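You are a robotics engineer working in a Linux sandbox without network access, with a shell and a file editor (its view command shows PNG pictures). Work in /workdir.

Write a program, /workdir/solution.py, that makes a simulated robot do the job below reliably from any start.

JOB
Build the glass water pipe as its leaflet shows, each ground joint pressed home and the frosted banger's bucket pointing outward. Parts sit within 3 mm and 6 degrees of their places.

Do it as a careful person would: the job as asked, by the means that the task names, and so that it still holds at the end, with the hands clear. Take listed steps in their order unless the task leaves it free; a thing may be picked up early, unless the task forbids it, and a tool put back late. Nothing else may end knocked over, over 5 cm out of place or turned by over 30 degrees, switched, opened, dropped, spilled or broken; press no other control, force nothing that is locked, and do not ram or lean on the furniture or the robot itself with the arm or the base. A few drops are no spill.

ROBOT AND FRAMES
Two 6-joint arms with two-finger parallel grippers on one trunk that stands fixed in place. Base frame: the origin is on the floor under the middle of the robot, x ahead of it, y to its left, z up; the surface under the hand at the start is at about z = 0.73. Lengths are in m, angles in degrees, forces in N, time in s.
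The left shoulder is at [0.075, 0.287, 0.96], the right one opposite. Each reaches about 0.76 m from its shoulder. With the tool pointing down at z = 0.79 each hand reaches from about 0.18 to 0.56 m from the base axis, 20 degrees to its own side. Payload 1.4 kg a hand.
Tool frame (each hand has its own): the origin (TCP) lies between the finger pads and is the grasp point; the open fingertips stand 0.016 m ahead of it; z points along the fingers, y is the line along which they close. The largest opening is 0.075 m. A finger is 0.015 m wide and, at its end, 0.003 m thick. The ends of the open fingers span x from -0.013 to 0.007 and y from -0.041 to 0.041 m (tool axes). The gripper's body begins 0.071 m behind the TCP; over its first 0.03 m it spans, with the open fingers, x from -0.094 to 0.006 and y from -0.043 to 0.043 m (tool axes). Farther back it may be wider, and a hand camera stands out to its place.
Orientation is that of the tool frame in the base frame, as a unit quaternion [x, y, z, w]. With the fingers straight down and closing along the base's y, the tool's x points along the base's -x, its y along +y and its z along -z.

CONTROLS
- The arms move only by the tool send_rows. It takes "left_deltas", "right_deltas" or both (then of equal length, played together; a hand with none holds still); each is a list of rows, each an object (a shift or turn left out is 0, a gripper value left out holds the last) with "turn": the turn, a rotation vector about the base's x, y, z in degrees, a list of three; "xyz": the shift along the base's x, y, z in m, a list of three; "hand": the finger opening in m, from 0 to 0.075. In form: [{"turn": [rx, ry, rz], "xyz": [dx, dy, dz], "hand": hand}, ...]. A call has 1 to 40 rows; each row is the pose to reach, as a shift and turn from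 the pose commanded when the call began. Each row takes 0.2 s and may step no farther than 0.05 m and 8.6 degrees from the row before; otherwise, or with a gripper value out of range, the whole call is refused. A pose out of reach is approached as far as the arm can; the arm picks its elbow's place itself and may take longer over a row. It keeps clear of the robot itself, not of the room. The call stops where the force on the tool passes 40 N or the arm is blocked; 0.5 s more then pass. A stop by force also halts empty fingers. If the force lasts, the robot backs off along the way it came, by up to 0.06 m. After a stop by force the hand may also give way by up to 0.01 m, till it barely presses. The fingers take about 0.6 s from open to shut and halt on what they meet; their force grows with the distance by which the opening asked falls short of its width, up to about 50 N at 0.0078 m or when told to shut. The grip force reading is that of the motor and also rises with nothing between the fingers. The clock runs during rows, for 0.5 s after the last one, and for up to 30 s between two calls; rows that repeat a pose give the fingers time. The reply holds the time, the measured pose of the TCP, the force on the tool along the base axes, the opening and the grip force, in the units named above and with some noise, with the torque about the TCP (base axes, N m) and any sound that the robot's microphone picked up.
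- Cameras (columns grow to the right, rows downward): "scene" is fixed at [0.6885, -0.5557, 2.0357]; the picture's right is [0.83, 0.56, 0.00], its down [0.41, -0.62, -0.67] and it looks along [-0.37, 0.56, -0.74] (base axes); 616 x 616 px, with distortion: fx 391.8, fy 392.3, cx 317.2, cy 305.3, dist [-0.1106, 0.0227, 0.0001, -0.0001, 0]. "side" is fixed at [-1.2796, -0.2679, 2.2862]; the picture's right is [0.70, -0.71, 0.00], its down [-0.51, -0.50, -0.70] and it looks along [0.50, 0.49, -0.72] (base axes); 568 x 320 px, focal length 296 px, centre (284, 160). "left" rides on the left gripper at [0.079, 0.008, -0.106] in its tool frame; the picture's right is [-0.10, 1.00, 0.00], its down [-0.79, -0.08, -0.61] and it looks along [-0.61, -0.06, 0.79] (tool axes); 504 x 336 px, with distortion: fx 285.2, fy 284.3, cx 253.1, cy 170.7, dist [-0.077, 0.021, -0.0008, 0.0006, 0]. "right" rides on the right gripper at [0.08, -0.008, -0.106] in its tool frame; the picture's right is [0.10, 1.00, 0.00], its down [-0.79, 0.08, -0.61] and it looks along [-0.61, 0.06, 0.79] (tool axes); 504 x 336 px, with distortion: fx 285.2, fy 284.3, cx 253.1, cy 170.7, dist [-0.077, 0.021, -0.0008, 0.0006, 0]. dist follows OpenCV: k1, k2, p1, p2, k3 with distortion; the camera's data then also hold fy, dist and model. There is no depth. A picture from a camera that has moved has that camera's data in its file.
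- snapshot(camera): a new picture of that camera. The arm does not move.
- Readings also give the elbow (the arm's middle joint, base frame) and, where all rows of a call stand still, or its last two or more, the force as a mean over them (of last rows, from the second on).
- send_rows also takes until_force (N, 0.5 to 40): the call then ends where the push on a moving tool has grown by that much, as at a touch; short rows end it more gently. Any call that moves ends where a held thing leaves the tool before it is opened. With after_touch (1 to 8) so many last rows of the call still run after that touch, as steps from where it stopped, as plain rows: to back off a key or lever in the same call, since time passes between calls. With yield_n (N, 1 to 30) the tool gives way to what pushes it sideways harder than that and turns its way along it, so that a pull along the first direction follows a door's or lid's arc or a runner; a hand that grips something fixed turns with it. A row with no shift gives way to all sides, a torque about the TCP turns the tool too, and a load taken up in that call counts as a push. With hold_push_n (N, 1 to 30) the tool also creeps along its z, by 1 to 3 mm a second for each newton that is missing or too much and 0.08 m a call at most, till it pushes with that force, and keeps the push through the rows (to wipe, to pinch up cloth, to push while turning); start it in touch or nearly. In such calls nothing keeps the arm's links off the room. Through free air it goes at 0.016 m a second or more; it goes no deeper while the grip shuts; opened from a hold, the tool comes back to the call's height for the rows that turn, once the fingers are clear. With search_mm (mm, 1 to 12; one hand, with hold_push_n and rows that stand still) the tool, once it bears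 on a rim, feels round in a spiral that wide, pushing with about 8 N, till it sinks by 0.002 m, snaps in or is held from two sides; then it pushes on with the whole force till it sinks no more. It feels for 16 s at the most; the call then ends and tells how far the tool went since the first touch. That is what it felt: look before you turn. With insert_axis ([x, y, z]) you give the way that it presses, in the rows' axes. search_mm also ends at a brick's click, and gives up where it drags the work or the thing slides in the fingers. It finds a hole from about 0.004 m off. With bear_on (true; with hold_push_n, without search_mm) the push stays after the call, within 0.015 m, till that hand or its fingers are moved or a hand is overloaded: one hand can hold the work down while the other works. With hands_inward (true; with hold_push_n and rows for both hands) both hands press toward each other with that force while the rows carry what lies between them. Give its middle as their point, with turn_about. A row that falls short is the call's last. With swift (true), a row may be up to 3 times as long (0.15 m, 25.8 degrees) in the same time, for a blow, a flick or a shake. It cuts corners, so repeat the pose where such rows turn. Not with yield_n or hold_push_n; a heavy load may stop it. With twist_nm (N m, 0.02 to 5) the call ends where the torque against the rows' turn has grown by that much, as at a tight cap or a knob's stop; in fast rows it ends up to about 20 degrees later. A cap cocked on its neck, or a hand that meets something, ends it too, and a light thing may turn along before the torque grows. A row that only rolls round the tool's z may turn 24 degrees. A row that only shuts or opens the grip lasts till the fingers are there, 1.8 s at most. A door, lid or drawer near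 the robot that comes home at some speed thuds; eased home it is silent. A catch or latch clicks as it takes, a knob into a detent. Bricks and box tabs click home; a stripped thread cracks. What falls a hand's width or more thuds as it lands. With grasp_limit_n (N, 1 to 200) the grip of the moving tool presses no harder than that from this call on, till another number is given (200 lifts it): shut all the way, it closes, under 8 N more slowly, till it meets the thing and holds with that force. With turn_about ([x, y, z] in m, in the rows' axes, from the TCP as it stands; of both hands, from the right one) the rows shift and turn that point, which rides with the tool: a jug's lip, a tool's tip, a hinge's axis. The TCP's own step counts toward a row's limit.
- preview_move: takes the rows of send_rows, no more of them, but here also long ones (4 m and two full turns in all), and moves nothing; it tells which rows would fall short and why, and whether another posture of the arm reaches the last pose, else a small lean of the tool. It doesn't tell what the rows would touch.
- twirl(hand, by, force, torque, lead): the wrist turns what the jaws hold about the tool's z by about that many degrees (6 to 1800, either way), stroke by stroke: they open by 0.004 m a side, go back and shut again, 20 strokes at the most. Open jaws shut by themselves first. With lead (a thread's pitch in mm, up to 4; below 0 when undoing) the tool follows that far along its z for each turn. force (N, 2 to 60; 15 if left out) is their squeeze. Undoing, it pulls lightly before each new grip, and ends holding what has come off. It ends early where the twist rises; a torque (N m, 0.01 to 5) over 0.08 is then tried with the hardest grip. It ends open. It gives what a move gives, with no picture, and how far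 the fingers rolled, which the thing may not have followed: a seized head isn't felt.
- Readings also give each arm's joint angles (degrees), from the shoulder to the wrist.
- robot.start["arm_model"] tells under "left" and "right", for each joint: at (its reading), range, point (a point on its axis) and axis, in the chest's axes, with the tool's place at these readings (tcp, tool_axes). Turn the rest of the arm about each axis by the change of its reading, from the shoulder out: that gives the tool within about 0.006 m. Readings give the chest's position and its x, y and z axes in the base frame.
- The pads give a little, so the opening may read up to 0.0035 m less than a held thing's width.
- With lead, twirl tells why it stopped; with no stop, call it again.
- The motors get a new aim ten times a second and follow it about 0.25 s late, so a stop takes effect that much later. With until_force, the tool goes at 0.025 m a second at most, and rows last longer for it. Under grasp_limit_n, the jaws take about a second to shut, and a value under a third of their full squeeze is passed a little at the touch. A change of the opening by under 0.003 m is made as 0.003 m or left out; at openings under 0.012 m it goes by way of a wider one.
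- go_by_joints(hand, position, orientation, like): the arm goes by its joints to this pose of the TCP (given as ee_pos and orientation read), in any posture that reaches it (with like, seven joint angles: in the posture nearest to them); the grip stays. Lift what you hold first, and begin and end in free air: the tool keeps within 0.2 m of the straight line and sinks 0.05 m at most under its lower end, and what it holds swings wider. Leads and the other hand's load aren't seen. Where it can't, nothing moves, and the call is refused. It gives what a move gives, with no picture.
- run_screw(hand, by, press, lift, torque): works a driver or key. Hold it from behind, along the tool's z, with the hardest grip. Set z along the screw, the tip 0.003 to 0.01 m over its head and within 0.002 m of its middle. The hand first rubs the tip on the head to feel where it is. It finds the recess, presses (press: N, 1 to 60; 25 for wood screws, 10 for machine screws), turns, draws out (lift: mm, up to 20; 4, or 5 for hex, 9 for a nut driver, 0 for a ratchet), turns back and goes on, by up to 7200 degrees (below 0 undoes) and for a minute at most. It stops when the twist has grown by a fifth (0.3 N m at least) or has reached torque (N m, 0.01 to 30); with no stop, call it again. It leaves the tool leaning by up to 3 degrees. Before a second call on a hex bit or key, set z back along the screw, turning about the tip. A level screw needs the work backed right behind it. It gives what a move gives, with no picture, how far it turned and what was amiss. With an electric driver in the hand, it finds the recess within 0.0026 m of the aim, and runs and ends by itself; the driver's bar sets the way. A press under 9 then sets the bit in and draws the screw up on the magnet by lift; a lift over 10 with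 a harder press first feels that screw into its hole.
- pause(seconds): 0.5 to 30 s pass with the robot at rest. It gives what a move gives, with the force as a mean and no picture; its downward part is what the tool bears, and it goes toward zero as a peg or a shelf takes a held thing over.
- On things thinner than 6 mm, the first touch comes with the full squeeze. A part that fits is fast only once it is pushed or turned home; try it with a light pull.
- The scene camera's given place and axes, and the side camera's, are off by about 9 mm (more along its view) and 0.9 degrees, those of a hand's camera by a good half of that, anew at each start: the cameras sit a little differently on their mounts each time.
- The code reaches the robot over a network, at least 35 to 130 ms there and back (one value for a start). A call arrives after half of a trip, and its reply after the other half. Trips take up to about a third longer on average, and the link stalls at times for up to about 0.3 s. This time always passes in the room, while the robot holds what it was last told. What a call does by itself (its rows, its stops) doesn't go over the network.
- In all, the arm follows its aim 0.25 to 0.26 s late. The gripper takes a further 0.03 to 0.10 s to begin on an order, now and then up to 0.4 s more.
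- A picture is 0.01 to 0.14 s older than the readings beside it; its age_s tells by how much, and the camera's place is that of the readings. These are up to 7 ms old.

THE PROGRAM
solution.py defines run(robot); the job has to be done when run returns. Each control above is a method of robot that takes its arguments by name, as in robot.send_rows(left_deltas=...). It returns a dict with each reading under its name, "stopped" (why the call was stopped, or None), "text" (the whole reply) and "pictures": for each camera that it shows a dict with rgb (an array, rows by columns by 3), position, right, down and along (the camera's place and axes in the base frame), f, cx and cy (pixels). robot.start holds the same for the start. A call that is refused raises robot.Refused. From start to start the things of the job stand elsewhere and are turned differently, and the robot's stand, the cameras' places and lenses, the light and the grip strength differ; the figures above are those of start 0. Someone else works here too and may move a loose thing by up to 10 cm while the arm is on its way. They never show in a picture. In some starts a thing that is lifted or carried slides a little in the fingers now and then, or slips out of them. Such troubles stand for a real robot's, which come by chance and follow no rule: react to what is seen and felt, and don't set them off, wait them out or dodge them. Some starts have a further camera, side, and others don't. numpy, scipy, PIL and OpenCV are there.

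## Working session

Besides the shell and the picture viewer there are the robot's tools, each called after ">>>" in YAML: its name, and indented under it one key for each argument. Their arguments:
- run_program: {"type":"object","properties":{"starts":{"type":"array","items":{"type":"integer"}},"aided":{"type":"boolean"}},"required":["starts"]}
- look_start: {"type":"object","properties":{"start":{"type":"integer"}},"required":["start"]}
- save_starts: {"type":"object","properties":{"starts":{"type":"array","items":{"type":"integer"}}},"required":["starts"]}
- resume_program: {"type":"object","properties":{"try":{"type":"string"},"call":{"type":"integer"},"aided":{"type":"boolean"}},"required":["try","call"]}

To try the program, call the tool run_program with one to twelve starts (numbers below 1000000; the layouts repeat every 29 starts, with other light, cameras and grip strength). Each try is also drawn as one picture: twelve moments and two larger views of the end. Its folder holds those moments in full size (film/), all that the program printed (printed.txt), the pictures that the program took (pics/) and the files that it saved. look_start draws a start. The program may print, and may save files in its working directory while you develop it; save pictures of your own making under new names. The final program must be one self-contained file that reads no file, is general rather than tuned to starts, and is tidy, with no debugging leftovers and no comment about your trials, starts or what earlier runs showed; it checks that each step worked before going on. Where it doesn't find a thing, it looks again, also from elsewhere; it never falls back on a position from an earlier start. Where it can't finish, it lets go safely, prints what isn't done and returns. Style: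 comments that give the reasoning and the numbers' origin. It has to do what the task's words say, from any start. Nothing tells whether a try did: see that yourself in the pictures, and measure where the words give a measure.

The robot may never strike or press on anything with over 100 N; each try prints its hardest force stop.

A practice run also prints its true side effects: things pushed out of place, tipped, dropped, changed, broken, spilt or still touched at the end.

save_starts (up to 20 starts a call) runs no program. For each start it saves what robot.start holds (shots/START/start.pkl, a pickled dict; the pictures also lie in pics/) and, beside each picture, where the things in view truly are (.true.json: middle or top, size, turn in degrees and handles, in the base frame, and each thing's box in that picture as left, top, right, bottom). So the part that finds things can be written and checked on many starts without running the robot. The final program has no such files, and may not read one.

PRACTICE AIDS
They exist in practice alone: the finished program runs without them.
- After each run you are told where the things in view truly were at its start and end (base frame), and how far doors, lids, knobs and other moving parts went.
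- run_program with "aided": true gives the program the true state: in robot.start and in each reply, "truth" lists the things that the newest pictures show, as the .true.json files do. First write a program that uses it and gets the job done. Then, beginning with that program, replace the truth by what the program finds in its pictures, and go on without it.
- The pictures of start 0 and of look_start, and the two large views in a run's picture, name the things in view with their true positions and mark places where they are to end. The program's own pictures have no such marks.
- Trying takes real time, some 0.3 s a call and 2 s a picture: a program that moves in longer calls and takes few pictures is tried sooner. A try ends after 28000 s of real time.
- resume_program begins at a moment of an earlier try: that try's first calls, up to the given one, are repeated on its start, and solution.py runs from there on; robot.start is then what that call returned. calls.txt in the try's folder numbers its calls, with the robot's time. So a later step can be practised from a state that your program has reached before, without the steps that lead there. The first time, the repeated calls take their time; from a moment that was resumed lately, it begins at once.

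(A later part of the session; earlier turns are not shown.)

```bash
cd /workdir && (nohup python3 fromrun.py runs/019_* > /tmp/fromrun.log 2>&1 &); cat src/50_world.py
```

```text
# ----------------------------------------------------------------------------- the gripper

# Camera in the tool's frame as the robot reports it: shift and rotation vector.
MOUNT = {1: (0.0794, 0.0077, -0.107, -0.4967, -0.5474, 1.6014), -1: (0.0797, -0.0077, -0.106, -0.5333, -0.484, 1.4153)}
# Edges of the left gripper's fingers that its camera sees against the background, triangulated
# from pictures at several openings: finger (sign of y), outward direction, corners in mm with y
# counted from that finger's face. The right gripper is the mirror image.
FINGER_EDGES = [
    (-1, (0, -1, 0), [(8.2, -1.7, 9.7), (8.2, -5.2, -10.5), (8.3, -6.1, -15.9), (8.5, -17.2, -42.9),
                      (8.4, -23.1, -56.4), (8.2, -23.2, -63.2)]),
    (1, (0, 1, 0), [(8.0, 2.2, 9.9), (8.1, 5.2, -7.8), (7.7, 6.8, -14.8), (6.6, 22.0, -48.5), (6.6, 23.0, -53.1),
                    (6.2, 23.4, -66.1)]),
    (-1, (0, 1, 0), [(5.5, -0.3, 14.9), (-6.4, -0.1, 13.9)]),
    (1, (0, -1, 0), [(6.7, 0.1, 14.1), (-6.1, 0.2, 15.2)]),
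    (-1, (0, 1, 0), [(-8.9, -0.1, 9.8), (-17.4, -0.1, 0.2), (-30.1, -0.9, -13.9), (-46.8, -2.0, -32.3),
                     (-53.2, -2.4, -39.9)]),
    (1, (0, -1, 0), [(-9.4, 0.1, 9.9), (-17.4, 0.0, 0.1), (-29.5, 0.8, -13.3), (-43.3, 1.8, -28.3)]),
    (1, (0, 0, 1), [(8.3, -29.4, -65.9), (8.2, -13.3, -65.8)])]
# Cross-sections of a finger in mm: place along z, x of its far edge, thickness.
FINGER_SECTIONS = [(14.5, -6.5, 1.4), (-14, -30, 6), (-52, -63, 22.5), (-71, -90, 23.3)]
FINGER = [[(x, y, z) for z, far, thick in pair for x, y in ((8, 0), (8, thick), (far, 0), (far, thick * 0.8))]
          for pair in zip(FINGER_SECTIONS, FINGER_SECTIONS[1:])]
FINGERS = {sign: [Block(OTHER, np.array(piece) * (1, sign, 1)) for piece in FINGER] for sign in (-1, 1)}
HAND_BODY = [box(OTHER, (-94, 8), (-43, 43), (-92, -65)), rod(OTHER, (-44, 0, -92), (-44, 0, -200), 33)]
HAND_CAMERA = [box(OTHER, (0, 70), (-8, 8), (-130, -115)), box(OTHER, (65, 105), (-26, 26), (-135, -100))]
WRIST_MOTOR = 0.075  # it stands out along the fifth joint's axis
LINKS = [[rod(OTHER, (0, 0, -25), (0, 0, reach / MM + 25), 38)] for reach in (UPPER_ARM, FOREARM, WRIST_LINK, WRIST_MOTOR)]
PLATFORM = [box(OTHER, (-80, 160), (-410, 410), (820, 910))]


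def hand_spheres():
    """The gripper as spheres in the tool's frame: middles when shut, radii, and the way (along y) that each opens."""
    z, far, thick = np.array(FINGER_SECTIONS[::-1]).T
    spheres = []
    for at in np.r_[15.5, 11, 5, -2, -9, -17, -27, -38, -50, -62]:
        edge, wall = np.interp(at, z, far) - 1, np.interp(at, z, thick) + 0.5
        spheres += [(x, sign * y, at, 0, sign) for x in np.linspace(8, edge, 2 + int((8 - edge) / 13))
                    for y in (0, wall) for sign in (-1, 1)]
    spheres += [(x, y, -82, 14, 0) for x in np.linspace(-84, -3, 5) for y in np.linspace(-36, 36, 4)]
    spheres += [(-44, 0, at, 40, 0) for at in (-115, -140, -166)]
    spheres += [(x, 0, -122, 10, 0) for x in (10, 35, 60)] + [(85, y, -114, 21, 0) for y in (-8, 8)]
    spheres = np.array(spheres)
    return spheres[:, :3] * MM, spheres[:, 3] * MM, spheres[:, 4]


HAND_POINTS, HAND_RADII, HAND_OPENS = hand_spheres()


def hand_points(poses, opening):
    """The spheres' middles for a stack of tool poses, with one opening or one for each."""
    spread = np.multiply.outer(opening / 2, HAND_OPENS)[..., None] * poses[:, None, :3, 1]
    return carry(poses, HAND_POINTS) + spread


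# ----------------------------------------------------------------------------- what is where

class Body:
    """A rigid thing. Its pose is kept relative to what bears it: a rack, the part below or a hand."""

    def __init__(self, name, solids, first):
        self.name, self.solids, self.states = name, solids, slice(first, first + 6)
        self.parent, self.local, self.missed = None, None, False
        self.round = len(solids) == 1 and isinstance(solids[0], Lathe)
        self.looks = sorted({solid.look for solid in solids})
        self.skin = np.concatenate([carry(solid.pose, solid.skin()) for solid in solids])
        self.middle = (self.skin.min(0) + self.skin.max(0)) / 2
        self.radius = length(self.skin - self.middle).max()

    @property
    def known(self):
        return self.local is not None and (self.parent is None or self.parent.known)

    @property
    def lost(self):
        """A thing that was missed at its place stays an obstacle there until it is found again."""
        return self.local is None or self.missed or self.parent is not None and self.parent.lost

    @property
    def pose(self):
        return self.local if self.parent is None else self.parent.pose @ self.local

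    @property
    def centre(self):
        return carry(self.pose, self.middle)

    def rides_on(self, body):
        return self is body or isinstance(self.parent, Body) and self.parent.rides_on(body)

    def sensitivity(self, size):
        """How the body moves in the world with each of the estimated states."""
        out = np.zeros((6, size)) if self.parent is None else self.parent.sensitivity(size)
        out[:, self.states] = adjoint(self.pose)
        return out

    def save(self):
        return self.local

    def restore(self, saved, step):
        self.local = None if saved is None else saved @ nudge(step)


class Arm:
    """An arm's readings and the errors in them: the camera's seat (6), the joints' zeros (6),
    the place of the whole arm (6) and the play that each joint happens to sit in (6)."""
    known, lost = True, False
    PLAY = np.array([0.15, 0.08, 0.1, 0.15, 0.2, 0.2]) * DEG
    SPREAD = np.r_[np.array([3.5, 3.5, 5.5]) * MM, [0.35 * DEG] * 3, [0.45 * DEG] * 3, [2 * DEG] * 3, [1 * MM] * 3,
                   [0.12 * DEG] * 3, PLAY]

    def __init__(self, name, side, first):
        self.name, self.side, self.states = name, side, slice(first, first + 24)
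        self.errors, self.shoulder = np.zeros(24), frame(SHOULDER[side])
        self.for_zeros, self.for_sag = calibration(side)
        self.q = self.q_seen = self.read = self.reported_mount = self.opening = None

    def set_read(self, pose):
        self.read, self.q = pose, joints_for(self.side, pose)
        self.restore(self.errors, 0)

    def save(self):
        return self.errors

    def restore(self, saved, step):
        self.errors = saved + step
        camera, zeros, place, play = self.errors.reshape(4, 6)
        self.mount, self.slack = nudge(np.array(MOUNT[self.side])) @ nudge(camera), zeros + play
        self.stand = self.shoulder @ nudge(self.for_zeros @ zeros + self.for_sag + place) @ inverse(self.shoulder)
        self.pose, self.points, self.axes = self.placed(self.q)

    def placed(self, q):
        """Like forward: where the arm truly is when it reads q."""
        tool, points, axes = forward(self.side, q + self.slack + sag(q))
        return self.stand @ tool, carry(self.stand, points), axes @ self.stand[:3, :3].T

    def reading_at(self, pose):
        """The joint angles that the arm reads when its tool truly is at pose."""
        q = joints_for(self.side, inverse(self.stand) @ pose) - self.slack
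        return q - sag(q)

    def hand(self):
        """The gripper as groups of solids with their poses."""
        fingers = [(FINGERS[sign], self.pose @ frame((0, sign * self.opening / 2, 0))) for sign in (-1, 1)]
        return fingers + [(HAND_BODY, self.pose)]

    def whole(self):
        ways = np.r_[np.diff(self.points[1:5], axis=0), self.side * self.axes[4:5]]
        links = [(solids, frame(start, swing(UP, unit(way)))) for solids, start, way in zip(LINKS, self.points[1:], ways)]
        return self.hand() + [(HAND_CAMERA, self.pose)] + links

    def sensitivity(self, size):
        out = np.zeros((6, size))
        joints = np.c_[np.cross(self.points, self.axes), self.axes].T
        whole = adjoint(self.shoulder)
        out[:, self.states][:, 6:] = np.c_[joints + whole @ self.for_zeros, whole, joints]
        return out

    @property
    def camera(self):
        return self.pose @ self.mount

    def camera_sensitivity(self, size):
        out = self.sensitivity(size)
        out[:, self.states][:, :6] = adjoint(self.camera)
        return out

    def finger_outline(self):
        rows = []
        for sign, outward, corners in FINGER_EDGES:
            corners = np.array(corners) * MM + (0, sign * self.opening / 2, 0)
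            for a, b in zip(corners, corners[1:]):
                count = int(np.clip(length(b - a) / (2.5 * MM), 2, 8))
                rows += [np.r_[a + (k + 0.5) / count * (b - a), unit(b - a), outward] for k in range(count)]
        rows = np.array(rows) * np.tile((1, self.side, 1), 3)
        return rows[:, :3], rows[:, 3:6], rows[:, 6:]


class World:
    """All poses and the arms' errors in one Kalman filter that is fed with outlines in pictures."""

    def __init__(self):
        self.arms = {1: Arm("left", 1, 0), -1: Arm("right", -1, 24)}
        shapes = dict(SHAPES, **{"base": BASE, "left rack": RACK, "right rack": RACK, "leaflet": LEAFLET})
        self.bodies = {name: Body(name, solids, 48 + 6 * k) for k, (name, solids) in enumerate(shapes.items())}
        self.base, self.racks = self.bodies["base"], {1: self.bodies["left rack"], -1: self.bodies["right rack"]}
        self.bench = None  # the kit's middle, which is where the base is first seen
        self.size = 48 + 6 * len(self.bodies)
        self.covariance = np.diag(np.r_[Arm.SPREAD, Arm.SPREAD, np.zeros(self.size - 48)] ** 2)
        self.nodes = list(self.arms.values()) + list(self.bodies.values())

    def known_bodies(self):
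        return [body for body in self.bodies.values() if body.known]

    def seat(self, part):
        """Where the part belongs, turned like the base: that points the banger's bucket outward."""
        parent, foot, _ = SEATS[part.name]
        return frame(carry(self.bodies[parent].pose, np.array(foot) * MM), self.base.pose[:3, :3])

    def in_socket(self, part):
        return part.parent is self.bodies[SEATS[part.name][0]]

    def holes(self, body):
        """The places that are made for a part, each as what has the hole and the part's pose in it."""
        if body.name in SEATS:
            rack, below = self.racks[SLOTS[body.name][0]], self.bodies[SEATS[body.name][0]]
            if not rack.lost:
                yield rack, rack.pose @ slot_pose(body.name)
            if not below.lost and below.rides_on(self.base):
                yield below, self.seat(body)

    def put(self, body, parent, pose, spread, about=None):
        """Start afresh with this body at pose."""
        body.parent, body.missed = parent, False
        body.local = pose if parent is None else inverse(parent.pose) @ pose
        self.covariance[body.states] = 0
        self.covariance[:, body.states] = 0
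        self.loosen(body, spread, about)

    def loosen(self, body, spread, about=None):
        """Allow for a shift (mm) and a turn (degrees) in the frame about, or else upright about its middle."""
        about = frame(body.centre) if about is None else about
        root = adjoint(inverse(body.pose) @ about) * spread * np.repeat([MM, DEG], 3)
        root[5] *= not body.round
        self.covariance[body.states, body.states] += root @ root.T

    def save(self):
        return self.covariance.copy(), [(node, vars(node).copy()) for node in self.nodes]

    def restore(self, saved):
        self.covariance = saved[0].copy()
        for node, state in saved[1]:
            vars(node).update(state)

    def age(self, arm):
        """A joint that has moved by a degree or so has forgotten where in its play it sat."""
        moved = np.inf if arm.q_seen is None else abs(arm.q - arm.q_seen)
        keep, arm.q_seen = 0.97 * np.exp(-moved / (1.5 * DEG)) * np.ones(6), arm.q
        play = np.arange(arm.states.stop - 6, arm.states.stop)
        self.covariance[play] *= keep[:, None]
        self.covariance[:, play] *= keep
        self.covariance[play, play] += (1 - keep ** 2) * Arm.PLAY ** 2
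        arm.restore(arm.errors * np.r_[np.ones(18), keep], 0)

    def screens(self, arm):
        """Every solid that can hide a thing from this arm's camera, as (owner, solid, pose)."""
        other = self.arms[-arm.side]
        groups = ([(body, body.solids, body.pose) for body in self.bodies.values() if not body.lost]
                  + [(arm, *group) for group in arm.hand()] + [(other, *group) for group in other.whole()])
        return [(owner, solid, pose) for owner, solids, pose in groups for solid in solids]

    def outlines(self, view, bodies, spacing=4):
        """Where the bodies show against another look, a point each spacing pixels:
        world points, pixels, outward normals, looks and the index of the body."""
        camera = view.arm.camera
        eye, found = camera[:3, 3], [np.zeros((0, 11))]
        for index, body in enumerate(bodies):
            for solid in body.solids:
                place = body.pose @ solid.pose
                ahead = carry(inverse(camera) @ place, solid.middle)
                if ahead[2] + solid.radius < 0.02 or np.hypot(*ahead[:2]) - 1.6 * solid.radius > 1.2 * ahead[2]:
                    continue
                step = spacing * max(length(ahead), 0.08) / view.focal * (1.5 if isinstance(solid, Block) else 1)
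                points, along, outward = solid.outline(carry(inverse(place), eye), step)
                found.append(np.c_[carry(place, points), along @ place[:3, :3].T, outward @ place[:3, :3].T,
                                   np.tile((solid.look, index), (len(points), 1))])
        found = np.concatenate(found)
        pixels, normals, keep = view.normals(camera, found[:, :3], found[:, 3:6], found[:, 6:9])
        points, pixels, normals, (looks, owners) = found[keep, :3], pixels[keep], normals[keep], found[keep, 9:].T.astype(int)
        rays = view.rays(camera, np.concatenate([pixels + by * normals for by in (0.4, 2.5, -1.5)]))
        keep, distance = np.ones(len(points), bool), length(points - eye) - 0.7 * MM
        for owner, solid, pose in self.screens(view.arm):
            beside, outside, inside = first_hit([solid], pose, eye, rays).reshape(3, -1)
            alike, own = looks == solid.look, owners == (bodies.index(owner) if owner in bodies else -1)
            keep &= np.where(alike & own, np.isinf(beside),
                             (np.minimum(outside, inside) > distance) & (np.isinf(outside) | ~alike))
        return points[keep], pixels[keep], normals[keep], looks[keep], owners[keep]

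    def measure(self, view, bodies):
        """For each body in view and for the camera's own fingers: the outline (pixels, normals, looks), how
        a motion of the body against the camera shifts it, and how the states make that motion."""
        arm, terms = view.arm, {}
        points, pixels, normals, looks, owners = self.outlines(view, bodies)
        pieces = [(body, *(each[owners == k] for each in (points, pixels, normals, looks))) for k, body in enumerate(bodies)]
        live = arm is self.arms[arm.side]
        if live:
            points, along, outward = arm.finger_outline()
            pixels, normals, keep = view.normals(arm.mount, points, along, outward)
            pieces.append((arm, carry(arm.pose, points[keep]), pixels[keep], normals[keep], np.full(keep.sum(), OTHER)))
        for body, points, *outline in pieces:
            if len(points) > 3:
                pull = view.gradients(arm.camera, points, outline[1])
                chain = body.sensitivity(self.size) - live * arm.camera_sensitivity(self.size)
                terms[view, body] = outline, np.c_[pull, np.cross(points, pull)], chain
        return terms

    def shown(self, views, body):
        """For each point in view on the outline of the body, and of all that it bears: is it there within 2 pixels?"""
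        shown, family = [np.zeros(0, bool)], [each for each in self.bodies.values() if not each.lost and each.rides_on(body)]
        for view in views:
            _, pixels, normals, looks, _ = self.outlines(view, family)
            if len(pixels):
                shown.append(view.edges(pixels, normals, looks, 2)[1] > 0)
        return np.concatenate(shown)

    def agreement(self, views, body):
        """The share of that outline that is there; low, too, where little of it is in view."""
        shown = self.shown(views, body)
        return shown.sum() / (len(shown) + 5)

    def fit(self, views, bodies):
        """Update from these views, seeking each outline within ever fewer pixels. An outline
        that still disagrees in the end belongs to something that has moved, and is left out."""
        saved = [node.save() for node in self.nodes]
        values, vectors = np.linalg.eigh(self.covariance)
        root = (vectors * np.sqrt(np.maximum(values, 0)))[:, values > 1e-14]
        step, information, widest = np.zeros(root.shape[1]), np.eye(root.shape[1]), np.inf
        for most in (45, 30, 18, 10, 5, 3):
            if most > 1.5 * widest:
                continue
            terms, widest = [], 0
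            for view in views:
                for outline, slopes, chain in self.measure(view, bodies).values():
                    chain = chain @ root
                    reach = min(most, 8 + 4 * np.sqrt((slopes @ (chain @ chain.T) * slopes).sum(1).mean()))
                    misfit, trust = view.edges(*outline, int(reach))
                    widest = max(widest, reach)
                    if most > 5 or ((abs(misfit) < most / 2) & (trust > 0)).mean() > 0.3:
                        terms.append((misfit, trust, slopes, chain, max(0.6, reach / 5)))
            start = step
            for _ in range(4):
                information, pull = np.eye(len(step)), -step
                for misfit, trust, slopes, chain, scale in terms:
                    left = misfit - slopes @ (chain @ (step - start))
                    # Neighbouring points share their errors: an outline counts as some 25 points at most.
                    weight = trust / (1 + (left / scale) ** 2) ** 1.5 / (scale ** 2 * (1 + len(left) / 25))
                    information = information + chain.T @ (slopes.T @ (weight[:, None] * slopes)) @ chain
                    pull = pull + chain.T @ (slopes.T @ (weight * left))
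                step = step + np.linalg.solve(information, pull)
            change = root @ step
            for node, before in zip(self.nodes, saved):
                node.restore(before, change[node.states])
        self.covariance = root @ np.linalg.solve(information, root.T)
        return step @ step
```

```bash
cd /workdir && sed -n 30,102p src/55_plan.py; cat src/60_motion.py
```

```text
                width, tools = 2 * max(r0, r0 + slope * (z1 - z0)), solid.pose @ tools
                good = contact > min(4 * MM, 0.9 * (z1 - z0))
                # No wider piece of the part may come between the fingers, even 2 mm off the aim.
                for miss in (-2 * MM, 2 * MM):
                    points = hand_points(shifted(tools[good], miss * solid.pose[:3, 2]), width + 1 * MM)
                    room = clearance_from(part.solids, frame(), points.reshape(-1, 3), 0.045)
                    good[good] = (room.reshape(points.shape[:2]) > HAND_RADII).all(1)
                # Held far beside its foot, a part aims badly. A push there pries, and from about 1 N m on tips the base.
                lever = length(carry(solid.pose, np.outer(height[good], UP))[:, :2])
                poses += [tools[good]]
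                widths += [np.full(good.sum(), width)]
                worths += [np.minimum(contact[good] / (14 * MM), 1) - 15 * depth[good] - 750 * lever ** 2]
                pushes += [np.minimum(0.75 / np.maximum(lever, 1e-3), 0 if rim or in_socket else 30)]
        self.poses, self.widths, self.worths, self.pushes = map(np.concatenate, (poses, widths, worths, pushes))

    @staticmethod
    def contact(tools, z0, z1):
        """Length of the cylinder's axis that lies on the pads, 2 mm inside the fingers' edges."""
        x, _, z = np.moveaxis(carry(inverse(tools), np.outer(np.linspace(z0, z1, 24), UP)), -1, 0) / MM
        at, far, _ = np.array(FINGER_SECTIONS[::-1]).T
        return ((abs(z - 0.5) < 12.5) & (x < 6) & (x > np.interp(z, at, far) + 2)).mean(1) * (z1 - z0)


def rest_poses(part):
    """How a part can rest on a level top: its poses with the middle over the origin, the steadiest first."""
    normals = -ConvexHull(part.skin).equations[:, :3]
    if part.round:
        outline = np.c_[np.hypot(*part.skin[:, :2].T), part.skin[:, 2]]
        flat = -ConvexHull(np.r_[outline, outline * (-1, 1)]).equations
        normals = np.c_[abs(flat[:, 0]), 0 * flat[:, 0], flat[:, 1]]
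    heights = ((part.skin.mean(0) - part.skin) @ normals.T).max(0)
    kept = []
    for k in np.argsort(heights):
        near = angle_between(normals, normals[k]) < 25 * DEG
        if heights[k] < heights[near].min() + 1 * MM and all(angle_between(normals[k], n) > 12 * DEG for n in kept):
            kept.append(normals[k])
    axes = np.array([swing(normal, UP) for normal in kept])
    return frame(np.c_[-(axes @ part.middle)[:, :2], -(part.skin @ axes[:, 2].T).min(0)], axes)


def backed_off(pose, by=BACK_OFF):
    return shifted(pose, -by * pose[..., :3, 2])


class Move:
    """Taking a part with a grip (the tool's pose in its frame) and bringing it to the pose goal."""

    def __init__(self, merit, arm, grip, width, push, goal, to_seat):
        self.merit, self.arm, self.grip, self.width, self.push = merit, arm, grip, width, push
        self.goal, self.to_seat = goal, to_seat


class Planner:
    """Finds grips, viewpoints and ways for the arms that keep clear of everything known."""

    def __init__(self, world):
        self.world, self.random = world, np.random.default_rng(0)
        self.grips = {name: Grips(world.bodies[name]) for name in SEATS}
        self.failed = []  # tool poses at which something went wrong; others are tried first

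    def room(self, arm, poses, opening, ignore=(), close=(), sweep=(0,)):
        """Clearance of the arm and its load at each tool pose, with the other arm shifted by each of sweep. The
        fingertips may come 6 mm nearer to the table and to the bodies in close, since a touch there is harmless."""
        world = self.world
        _, joints, axes = arm.placed(arm.reading_at(poses))
        forearm = np.stack([joints[:, 3] + share * (joints[:, 2] - joints[:, 3]) for share in (0, 0.25, 0.5)]
                           + [joints[:, 4] + share * WRIST_MOTOR * arm.side * axes[:, 4] for share in (0.55, 0.92)], 1)
        loads = [body for body in world.known_bodies() if body.parent is arm and body not in ignore]
        points = np.concatenate([hand_points(poses, opening), forearm]
                                + [carry(poses @ body.local, body.skin) for body in loads], 1)
        radii, leeway = np.zeros((2, points.shape[1]))
        radii[:len(HAND_RADII) + 5] = np.r_[HAND_RADII, [0.05] * 5]
        leeway[np.flatnonzero(HAND_POINTS[:, 2] > -0.02)] = 6 * MM
# ----------------------------------------------------------------------------- moving

class Hands:
    """The robot's controls in terms of true tool poses.

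    A joint comes to rest short of its aim by its friction and sag. Every move therefore
    changes the aim by as much as the joints have to change, which keeps that lag out of it."""

    def __init__(self, robot, world):
        self.robot, self.world, self.snaps = robot, world, 0
        self.note(robot.start)
        self.aim = {arm: arm.q for arm in world.arms.values()}
        for arm in world.arms.values():
            arm.reported_mount = inverse(arm.read) @ self.reported_camera(robot.start["pictures"][arm.name])

    @staticmethod
    def reported_camera(picture):
        axes = Rotation.from_matrix(np.c_[picture["right"], picture["down"], picture["along"]]).as_matrix()
        return frame(picture["position"], axes)

    def note(self, reply):
        self.reply = reply
        self.snaps += "snap" in reply.get("text", "")
        for arm in self.world.arms.values():
            axes = Rotation.from_quat(reply[arm.name + "_orientation"]).as_matrix()
            arm.set_read(frame(reply[arm.name + "_ee_pos"], axes))
            arm.opening = reply[arm.name + "_opening"]

    def force(self, arm):
        """The force on the tool, as a mean where the last rows stood still."""
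        return np.array(self.reply.get(arm.name + "_mean force", self.reply[arm.name + "_contact_force"]))

    def picture(self, arm):
        picture = self.robot.snapshot(camera=arm.name)["pictures"][arm.name]
        arm.set_read(self.reported_camera(picture) @ inverse(arm.reported_mount))
        self.world.age(arm)
        return View(arm, picture)

    def play(self, arm, aims, opening=None, **options):
        """Send the arm through these joint aims, a row each. Tells whether it got through them all."""
        fingers = {} if opening is None else {"hand": float(np.clip(opening, 0, 0.075))}
        for first in range(0, len(aims), 40):
            batch, start = np.array(aims[first:first + 40]), forward(arm.side, self.aim[arm])[0]
            steps = [between(start, pose) for pose in forward(arm.side, batch)[0]]
            rows = [dict(fingers, xyz=shift.tolist(), turn=(rotvec / DEG).tolist()) for shift, rotvec in steps]
            try:
                self.note(self.robot.send_rows(**{arm.name + "_deltas": rows}, **options))
            except self.robot.Refused:
                return False
            # After a stop, or a row that fell short, the robot takes the pose where it is for its aim.
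            if self.reply["stopped"] or "out of reach" in self.reply["text"]:
                self.aim.update({each: each.q for each in (self.aim if self.reply["stopped"] else [arm])})
                return False
            self.aim[arm] = batch[-1]
        return True

    @staticmethod
    def paced(arm, along, stride):
        """Rows along these joint angles that step by stride at most, and by 7.5 degrees."""
        poses = forward(arm.side, along)[0]
        turns = length(rotvec_of(poses[1:, :3, :3] @ poses[:-1, :3, :3].swapaxes(1, 2)))
        time = np.r_[0, np.cumsum(np.maximum(length(np.diff(poses[:, :3, 3], axis=0)) / stride, turns / (7.5 * DEG)) + 1e-6)]
        rows = np.linspace(0, time[-1], 2 + int(time[-1]))[1:]
        return list(np.transpose([np.interp(rows, time, angles) for angles in along.T]))

    def aim_for(self, arm, aim, stride=0.012, still=0):
        """Change the joints' aim and hold it for so many rows."""
        return self.play(arm, self.paced(arm, np.array([self.aim[arm], aim]), stride) + [aim] * still)

    def glide(self, arm, pose, stride=0.012, still=0, opening=None):
        """Take the tool to a pose nearby along a straight line."""
        shift, rotvec = between(arm.pose, pose)
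        shares = np.linspace(0, 1, 2 + int(length(shift) / 0.015 + length(rotvec) / 0.2))
        along = np.array([arm.reading_at(moved_by(arm.pose, share * shift, share * rotvec)) for share in shares])
        rows = self.paced(arm, along - along[0] + self.aim[arm], stride)
        return self.play(arm, rows + rows[-1:] * still, opening)

    def settle(self, arm, pose, within=0.8 * MM, tries=3):
        """Correct until the tool is at pose; its height matters half as much. Tells whether the way was free:
        friction swallows up to 7 mm of a correction, and one that fails by more is taken back."""
        for _ in range(tries):
            aim, (shift, rotvec) = self.aim[arm], between(arm.pose, pose)
            if length(shift * (1, 1, 0.5)) < within and length(rotvec) < 1.2 * DEG:
                break
            if not self.glide(arm, moved_by(arm.pose, shift, 0.8 * rotvec)):
                return False
            if length(between(arm.pose, pose)[0]) > max(0.7 * length(shift), 8 * MM):
                self.aim_for(arm, aim)
                return False
        return True

    def follow(self, arm, legs, opening=None):
        """Play a route of the planner's: slowly where there is little room, with a halt at each corner."""
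        rows, lag = [], self.aim[arm] - arm.q
        way = np.cumsum([0] + [length(along[-1] - along[0]) for along, _ in legs])
        for (along, room), begin, end in zip(legs, way, way[1:]):
            # After a long way the joints end up with another lag, which is best taken as none.
            share = np.linspace(begin, end, len(along))[:, None] / max(way[-1], 0.5)
            rows += self.paced(arm, along + (1 - share) * lag, np.clip(np.minimum(room[1:], room[:-1]), 0.012, 0.04))
            rows += rows[-1:]
        return self.play(arm, rows, opening)

    def fingers(self, arm, opening, **options):
        return self.play(arm, [self.aim[arm]] * 2, opening, **options)
```

```bash
cd /workdir && cat src/65_eyes.py src/52_view.py
```

```text
# ----------------------------------------------------------------------------- finding things

# Spreads for World.loosen: mm along and degrees about x, y and z.
STANDING = np.array([1, 1, 0, 0, 0, 0.4])           # per mm by which a rack or the base may have slid
ROLLING = np.array([1, 1, 0.1, 0.3, 0.3, 2])        # the same for a loose part
SLIPPING = np.array([1, 0.1, 1, 0.2, 1.5, 0.2])     # the same between the pads, in the tool's axes
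IN_SOCKET = np.array([0.3, 0.3, 1, 0.8, 0.8, 1.5])  # the same in a hole
LYING = np.array([1, 1, 0.6, 1.5, 1.5, 2])          # a loose part seen afresh, which may lean on something


class Window:
    """What a view shows around a place, on a square grid of rays, for judging one body's poses there."""

    def __init__(self, world, view, body, centre):
        camera = view.arm.camera
        self.body, self.eye = body, camera[:3, 3]
        self.weight = length(centre - self.eye) ** -2
        grid = np.transpose(combinations(*[np.linspace(-1.5, 1.5, 40) * body.radius] * 2))
        self.rays = unit(centre - self.eye + grid @ swing(UP, unit(centre - self.eye))[:, :2].T)
        pixels = view.project(camera, self.eye + self.rays)
        self.depth = np.where(view.inside(pixels) & (self.rays @ camera[:3, 2] > 0.5), np.inf, 0)
        if body.solids is RACK:
            self.depth[sample(view.clutter, (pixels[None] - 0.5) / 2)[0] > 0.5] = 0
        for owner, solid, pose in world.screens(view.arm):
            if owner is not body:
                hit = first_hit([solid], pose, self.eye, self.rays)
                # In front of something with the same look, the body would not show either.
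                self.depth = np.minimum(self.depth, np.where(np.isfinite(hit) & (solid.look in body.looks), 0, hit))
        self.chance = sum(view.chance(look, pixels[None])[0] for look in body.looks) * (self.depth > 0)

    def overlap(self, pose):
        """Area that both the pose and the picture give to the body, and area that either does."""
        hit = first_hit(self.body.solids, pose, self.eye, self.rays)
        shows = hit < self.depth
        both, unseen = self.chance[shows].sum(), np.isfinite(hit).sum() - shows.sum()
        return self.weight * np.array([both, shows.sum() + self.chance.sum() - both + 0.05 * unseen + 1])


def likeness(windows, pose):
    both, either = sum(window.overlap(pose) for window in windows)
    return both / either


class Eyes:
    """Keeps the world's poses true to the hand cameras' pictures."""

    def __init__(self, world, hands):
        self.world, self.hands = world, hands

    def look(self, *arms):
        views = [self.hands.picture(arm) for arm in arms]
        self.update(views)
        return views

    def update(self, views):
        world = self.world
        bodies = [body for body in world.bodies.values() if not body.lost and body.solids is not LEAFLET]
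        for body in bodies:
            if body.parent is None or isinstance(body.parent, Arm):
                self.doubt(body, 0.2 if body.parent is None else 0.6)
        world.fit(views, bodies)

    def doubt(self, body, by):
        """Allow for the body's having moved by some mm, in the ways that its support lets it."""
        if isinstance(body.parent, Arm):
            self.world.loosen(body, by * SLIPPING, body.parent.pose)
        elif body.parent is not None:
            self.world.loosen(body, by * IN_SOCKET, body.pose)
        else:
            self.world.loosen(body, by * (ROLLING if body.name in SEATS else STANDING))

    def confirm(self, body, views):
        """Whether the views show the body where it is thought to be, after following a small move of it."""
        world = self.world
        for by in (4, 12):
            before, saved = world.agreement(views, body), world.save()
            if before > 0.7:
                break
            self.doubt(body, by)
            self.update(views)
            if world.agreement(views, body) < max(before + 0.1, 0.55):
                world.restore(saved)
        return world.agreement(views, body) > 0.45

    def refute(self, body, views):
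        """Whether the views ought to show a good stretch of the body's outline, and do not."""
        return not self.confirm(body, views) and len(self.world.shown(views, body)) > 25

    def revise(self, older):
        """Give older views the benefit of what has been learnt about the arms' lasting errors since."""
        for view in older:
            view.arm.restore(np.r_[self.world.arms[view.arm.side].errors[:18], view.arm.errors[18:]], 0)

    def windows(self, body, views, centre):
        return [Window(self.world, view, body, centre) for view in views]

    def blobs(self, body, view):
        """Rays to the largest patches of the body's look that nothing known accounts for."""
        camera, chance = view.arm.camera, view.chances[body.solids[0].look].copy()
        rows, columns = np.nonzero(chance > 0.1)
        rays = view.rays(camera, np.c_[columns, rows] * 2 + 0.5)
        for owner, solid, pose in self.world.screens(view.arm):
            if owner is not body and solid.look in body.looks:
                hit = np.isfinite(first_hit([solid], pose, camera[:3, 3], rays))
                chance[rows[hit], columns[hit]] = 0
        patches = cv2.GaussianBlur(chance, (0, 0), 2) > 0.3
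        _, _, stats, centres = cv2.connectedComponentsWithStats(patches.astype(np.uint8))
        rays = view.rays(camera, centres[1 + np.argsort(-stats[1:, cv2.CC_STAT_AREA])] * 2 + 0.5)
        x, y, _ = (camera[:3, 3] + rays * (TABLE_Z + body.middle[2] - camera[2, 3]) / np.minimum(rays[:, 2:], -0.01)).T
        return rays[(x > 0.12) & (x < 1) & (abs(y) < BENCH_HALF_WIDTH)][:3]

    def guesses(self, body, eye, ray):
        """Stacks of poses that put the body's middle on the ray: one for the table, one for a rack's top."""
        if body.name in SEATS:
            rests = np.r_[rest_poses(body), frame(-body.middle * (1, 1, 0))[None]]
            poses = (upright((0, 0, 0), np.arange(18) * 20 * DEG)[:, None] @ rests).reshape(-1, 4, 4)
        else:
            poses = upright((0, 0, 0), np.arange(-30, 31, 15) * DEG)  # these face the robot, more or less
        for level in (0, RACK_TOP) if body.name in SEATS else (0,):
            heights = carry(poses, body.middle)[:, 2]
            spots = eye + np.outer((TABLE_Z + level + heights - eye[2]) / min(ray[2], -0.01), ray)
            spot = spots.mean(0)
            on_rack = any(clearance_from(RACK, rack.pose, spot[None])[0] < body.radius
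                          for rack in self.world.racks.values() if not rack.lost)
            if on_rack or not level:
                yield spot, shifted(poses, spots - np.outer(heights, UP))

    def suits(self, body, spot):
        """The racks look alike, and are told apart by their side."""
        return all(side * spot[1] > 0.05 for side, rack in self.world.racks.items() if rack is body)

    @staticmethod
    def climb(body, windows, pose):
        """Slide and turn the pose on its support for as long as that makes it more like the pictures."""
        best, stride = likeness(windows, pose), 0.3
        while stride > 0.02:
            about = frame(carry(pose, body.middle))
            steps = np.r_[np.eye(3), -np.eye(3)] * stride
            tries = about @ upright(steps * (body.radius, body.radius, 0), steps[:, 2]) @ inverse(about) @ pose
            values = [likeness(windows, each) for each in tries]
            if max(values) > best + 0.002:
                best, pose = max(values), tries[np.argmax(values)]
            else:
                stride /= 2
        return best, pose

    def find(self, body, views, least=0.55):
        """Search the views for the body, wherever it may rest. Tells whether a pose was at least this like them."""
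        world, found, spots = self.world, [], []
        for view in views:
            for ray in self.blobs(body, view):
                for spot, poses in self.guesses(body, view.arm.camera[:3, 3], ray):
                    if self.suits(body, spot) and all(length(spot - other) > 0.25 * body.radius for other in spots):
                        spots.append(spot)
                        windows = self.windows(body, views, spot)
                        windows = sorted(windows, key=lambda window: -window.weight * window.chance.sum())[:3]
                        values = np.array([likeness(windows, pose) for pose in poses])
                        found += [(values[k], poses[k], windows) for k in np.argsort(-values)[:8]]
        found.sort(key=lambda guess: -guess[0])
        found = [self.climb(body, windows, pose) for value, pose, windows in found[:10] if value > 0.6 * found[0][0] > 0.07]
        found.sort(key=lambda guess: -guess[0])
        places = [(None, pose) for _, pose in found[:5 if body.name in SEATS else 1]] + list(world.holes(body))
        saved, results = world.save(), []
        for parent, pose in places + ([(None, body.pose)] if body.known and not body.parent else []):
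            world.put(body, parent, pose, 2 * IN_SOCKET if parent else 5 * LYING if body.name in SEATS else 30 * STANDING)
            if body.solids is not LEAFLET:
                world.fit(views, [body])
            # In a hole less of a part shows, and a likeness is less likely to be chance.
            results.append((likeness(self.windows(body, views, body.centre), body.pose) + 0.2 * bool(parent), world.save()))
            world.restore(saved)
        value, best = max(results, key=lambda result: result[0], default=(0, None))
        if value > least:
            world.restore(best)
            world.loosen(body, 1.5 * (IN_SOCKET if body.parent else LYING if body.name in SEATS else STANDING))
        return value > least

    def find_fixtures(self, views, older):
        """Find the base and the racks, or find them anew where they fit badly."""
        for body in (self.world.base, *self.world.racks.values()):
            # Until both cameras have seen the base, they disagree by centimetres, so each is taken alone.
            for chosen in [views + older] if older else [[view] for view in views]:
                if body.lost or older and self.world.agreement(views + older, body) < 0.6:
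                    self.find(body, chosen)
                    self.update(views)
                    self.revise(older)
        if self.world.bench is None and not self.world.base.lost:
            self.world.bench = frame(self.world.base.pose[:3, 3])

    def fill_racks(self, parts, views):
        """Put those of the parts in their holes in the racks that the views show there."""
        world, saved = self.world, {part: (part.parent, part.local, part.missed) for part in parts}
        parts = [part for part in parts if not world.racks[SLOTS[part.name][0]].lost]
        for part in parts:
            rack = world.racks[SLOTS[part.name][0]]
            world.put(part, rack, rack.pose @ slot_pose(part.name), IN_SOCKET * (1, 1, 0.3, 1, 1, 1), rack.pose @ slot_pose(part.name))
        for part in [part for part in parts if likeness(self.windows(part, views, part.centre), part.pose) < 0.3]:
            part.parent, part.local, part.missed = saved[part]


def frozen(views):
    """The views with their cameras fixed where they stand now, for use after the arms have moved on."""
    for view in views:
        view.arm = copy.copy(view.arm)
    return views
# ----------------------------------------------------------------------------- seeing

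def segment(rgb):
    """The chance of each look, for blocks of 2 x 2 pixels, by the small U-Net at the end of this file.
    Glass has no colour or edge of its own to go by, so it has to be told from its surroundings."""
    layers = iter(network())

    def layer(x):
        kernel, bias = next(layers)
        rim = len(kernel) // 2
        windows = sliding_window_view(np.pad(x, ((rim, rim), (rim, rim), (0, 0))), kernel.shape[:2], (0, 1))
        return np.tensordot(windows, kernel, ((3, 4, 2), (0, 1, 2))) + bias

    def block(x):
        x = np.maximum(x, 0)
        return np.maximum(x + layer(x), 0)

    def fold(x):
        return x.reshape(len(x) // 2, 2, x.shape[1] // 2, -1).swapaxes(1, 2).reshape(len(x) // 2, x.shape[1] // 2, -1)

    def unfold(x):
        return x.reshape(*x.shape[:2], 2, -1).swapaxes(1, 2).reshape(2 * len(x), 2 * x.shape[1], -1)

    rows, columns = rgb.shape[:2]
    x = (np.sqrt(rgb / white_of(rgb) + 0.02) - 0.7) @ np.array([[1, 1, 1], [4, 0, -4], [-3, 6, -3]]).T
    levels = [np.pad(x.astype(np.float32), ((0, -rows % 16), (0, -columns % 16), (0, 0)))]
    for _ in range(4):
        levels.append(block(layer(fold(levels[-1]))))
    x = block(levels.pop())
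    for finer in levels[:0:-1]:
        x = block(unfold(layer(x)) + finer)
    x = layer(np.maximum(layer(x), 0))[:rows // 2, :columns // 2]
    x = np.exp(x - x.max(2, keepdims=True))
    return np.moveaxis(x / x.sum(2, keepdims=True), 2, 0).copy()


def white_of(rgb):
    """The brightness of the table and the wall, which fill most of any picture."""
    return max(np.percentile(rgb[::4, ::4].mean(2), 85), 1)


def sample(image, pixels):
    pixels = np.asarray(pixels, np.float32)
    return cv2.remap(image, pixels[..., 0], pixels[..., 1], cv2.INTER_LINEAR, borderMode=cv2.BORDER_REPLICATE)


class View:
    """One picture of a hand's camera, with what it shows and the way between points and pixels."""

    def __init__(self, arm, picture):
        self.arm, self.rgb = arm, picture["rgb"]
        self.focal, self.centre = picture["f"], np.array([picture["cx"], picture["cy"]])
        self.scale = np.array([picture["f"], picture.get("fy", picture["f"])])
        self.dist = np.array(picture.get("dist", np.zeros(5)), float)
        self.extent = np.array(self.rgb.shape[1::-1])
        self.chances = segment(self.rgb)
        self.clutter = self.chances[CLEAR:].sum(0)  # any of the parts
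        # The fingers are dark; their edge lies half way between the darkest and the brightest nearby.
        shade = cv2.GaussianBlur((self.rgb.mean(2) / white_of(self.rgb)).astype(np.float32), (0, 0), 0.7)
        low, high = cv2.erode(shade, np.ones((7, 7))), cv2.dilate(shade, np.ones((7, 7)))
        self.darkness = 0.5 + 2 * (np.where((low < 0.45) & (high - low > 0.2), (low + high) / 2, 0.45) - shade)

    def chance(self, look, pixels):
        return sample(self.darkness, pixels) if look == OTHER else sample(self.chances[look], (pixels - 0.5) / 2)

    def edges(self, pixels, normals, looks, reach):
        """How far out along each normal its look ends, the nearest end within reach, and how sharply (0: not at all)."""
        steps = np.arange(-reach, reach + 1)
        spots = pixels[:, None] + normals[:, None] * steps[:, None]
        profiles = np.zeros(spots.shape[:2])
        for look in set(looks):
            profiles[looks == look] = self.chance(look, spots[looks == look])
        inner, outer = profiles[:, :-1] - 0.5, 0.5 - profiles[:, 1:]
        ends = (inner >= 0) & (outer > 0) & self.inside(spots[:, 1:], 1)
        # Where a rack or the plate gives way to a part, it is only hidden and does not end.
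        ends &= ~np.isin(looks, (BAMBOO, PLATE))[:, None] | (sample(self.clutter, (spots[:, 1:] - 0.5) / 2) < 0.25)
        places = steps[:-1] + inner / np.maximum(inner + outer, 1e-9) * ends
        nearest = np.arange(len(pixels)), np.where(ends, abs(places), np.inf).argmin(1)
        return places[nearest], ends[nearest] * np.clip((inner + outer)[nearest] / 0.25, 0, 1)

    def distort(self, flat):
        k1, k2, p1, p2, k3 = self.dist
        x, y = flat[..., 0], flat[..., 1]
        rr = np.minimum(x * x + y * y, 2.5)
        grow = 1 + rr * (k1 + rr * (k2 + rr * k3))
        return np.stack([x * grow + 2 * p1 * x * y + p2 * (rr + 2 * x * x),
                         y * grow + p1 * (rr + 2 * y * y) + 2 * p2 * x * y], -1)

    def project(self, camera, points):
        local = carry(inverse(camera), points)
        return self.distort(local[..., :2] / np.maximum(local[..., 2:], 1e-3)) * self.scale + self.centre

    def rays(self, camera, pixels):
        flat = bent = (pixels - self.centre) / self.scale
        for _ in range(4):
            flat = flat + bent - self.distort(flat)
        return unit(np.c_[flat, np.ones(len(flat))] @ camera[:3, :3].T)

    def inside(self, pixels, border=3):
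        return ((pixels > border) & (pixels < self.extent - 1 - border)).all(-1)

    def normals(self, camera, points, along, outward):
        """Pixels of outline points, their outward normals in the picture, and which are in view."""
        pixels = self.project(camera, points)
        normals = unit((self.project(camera, points + 1e-4 * along) - pixels)[:, ::-1] * (1e3, -1e3))
        normals *= np.where(((self.project(camera, points + 1e-4 * outward) - pixels) * normals).sum(1) < 0, -1, 1)[:, None]
        return pixels, normals, self.inside(pixels) & ((points - camera[:3, 3]) @ camera[:3, 2] > 0.02)

    def gradients(self, camera, points, normals):
        """Pixels that each point's picture moves along its normal for each metre that it moves."""
        moved = self.project(camera, points[:, None] + 1e-5 * np.eye(3)) - self.project(camera, points)[:, None]
        return (moved * normals[:, None]).sum(2) / 1e-5
```

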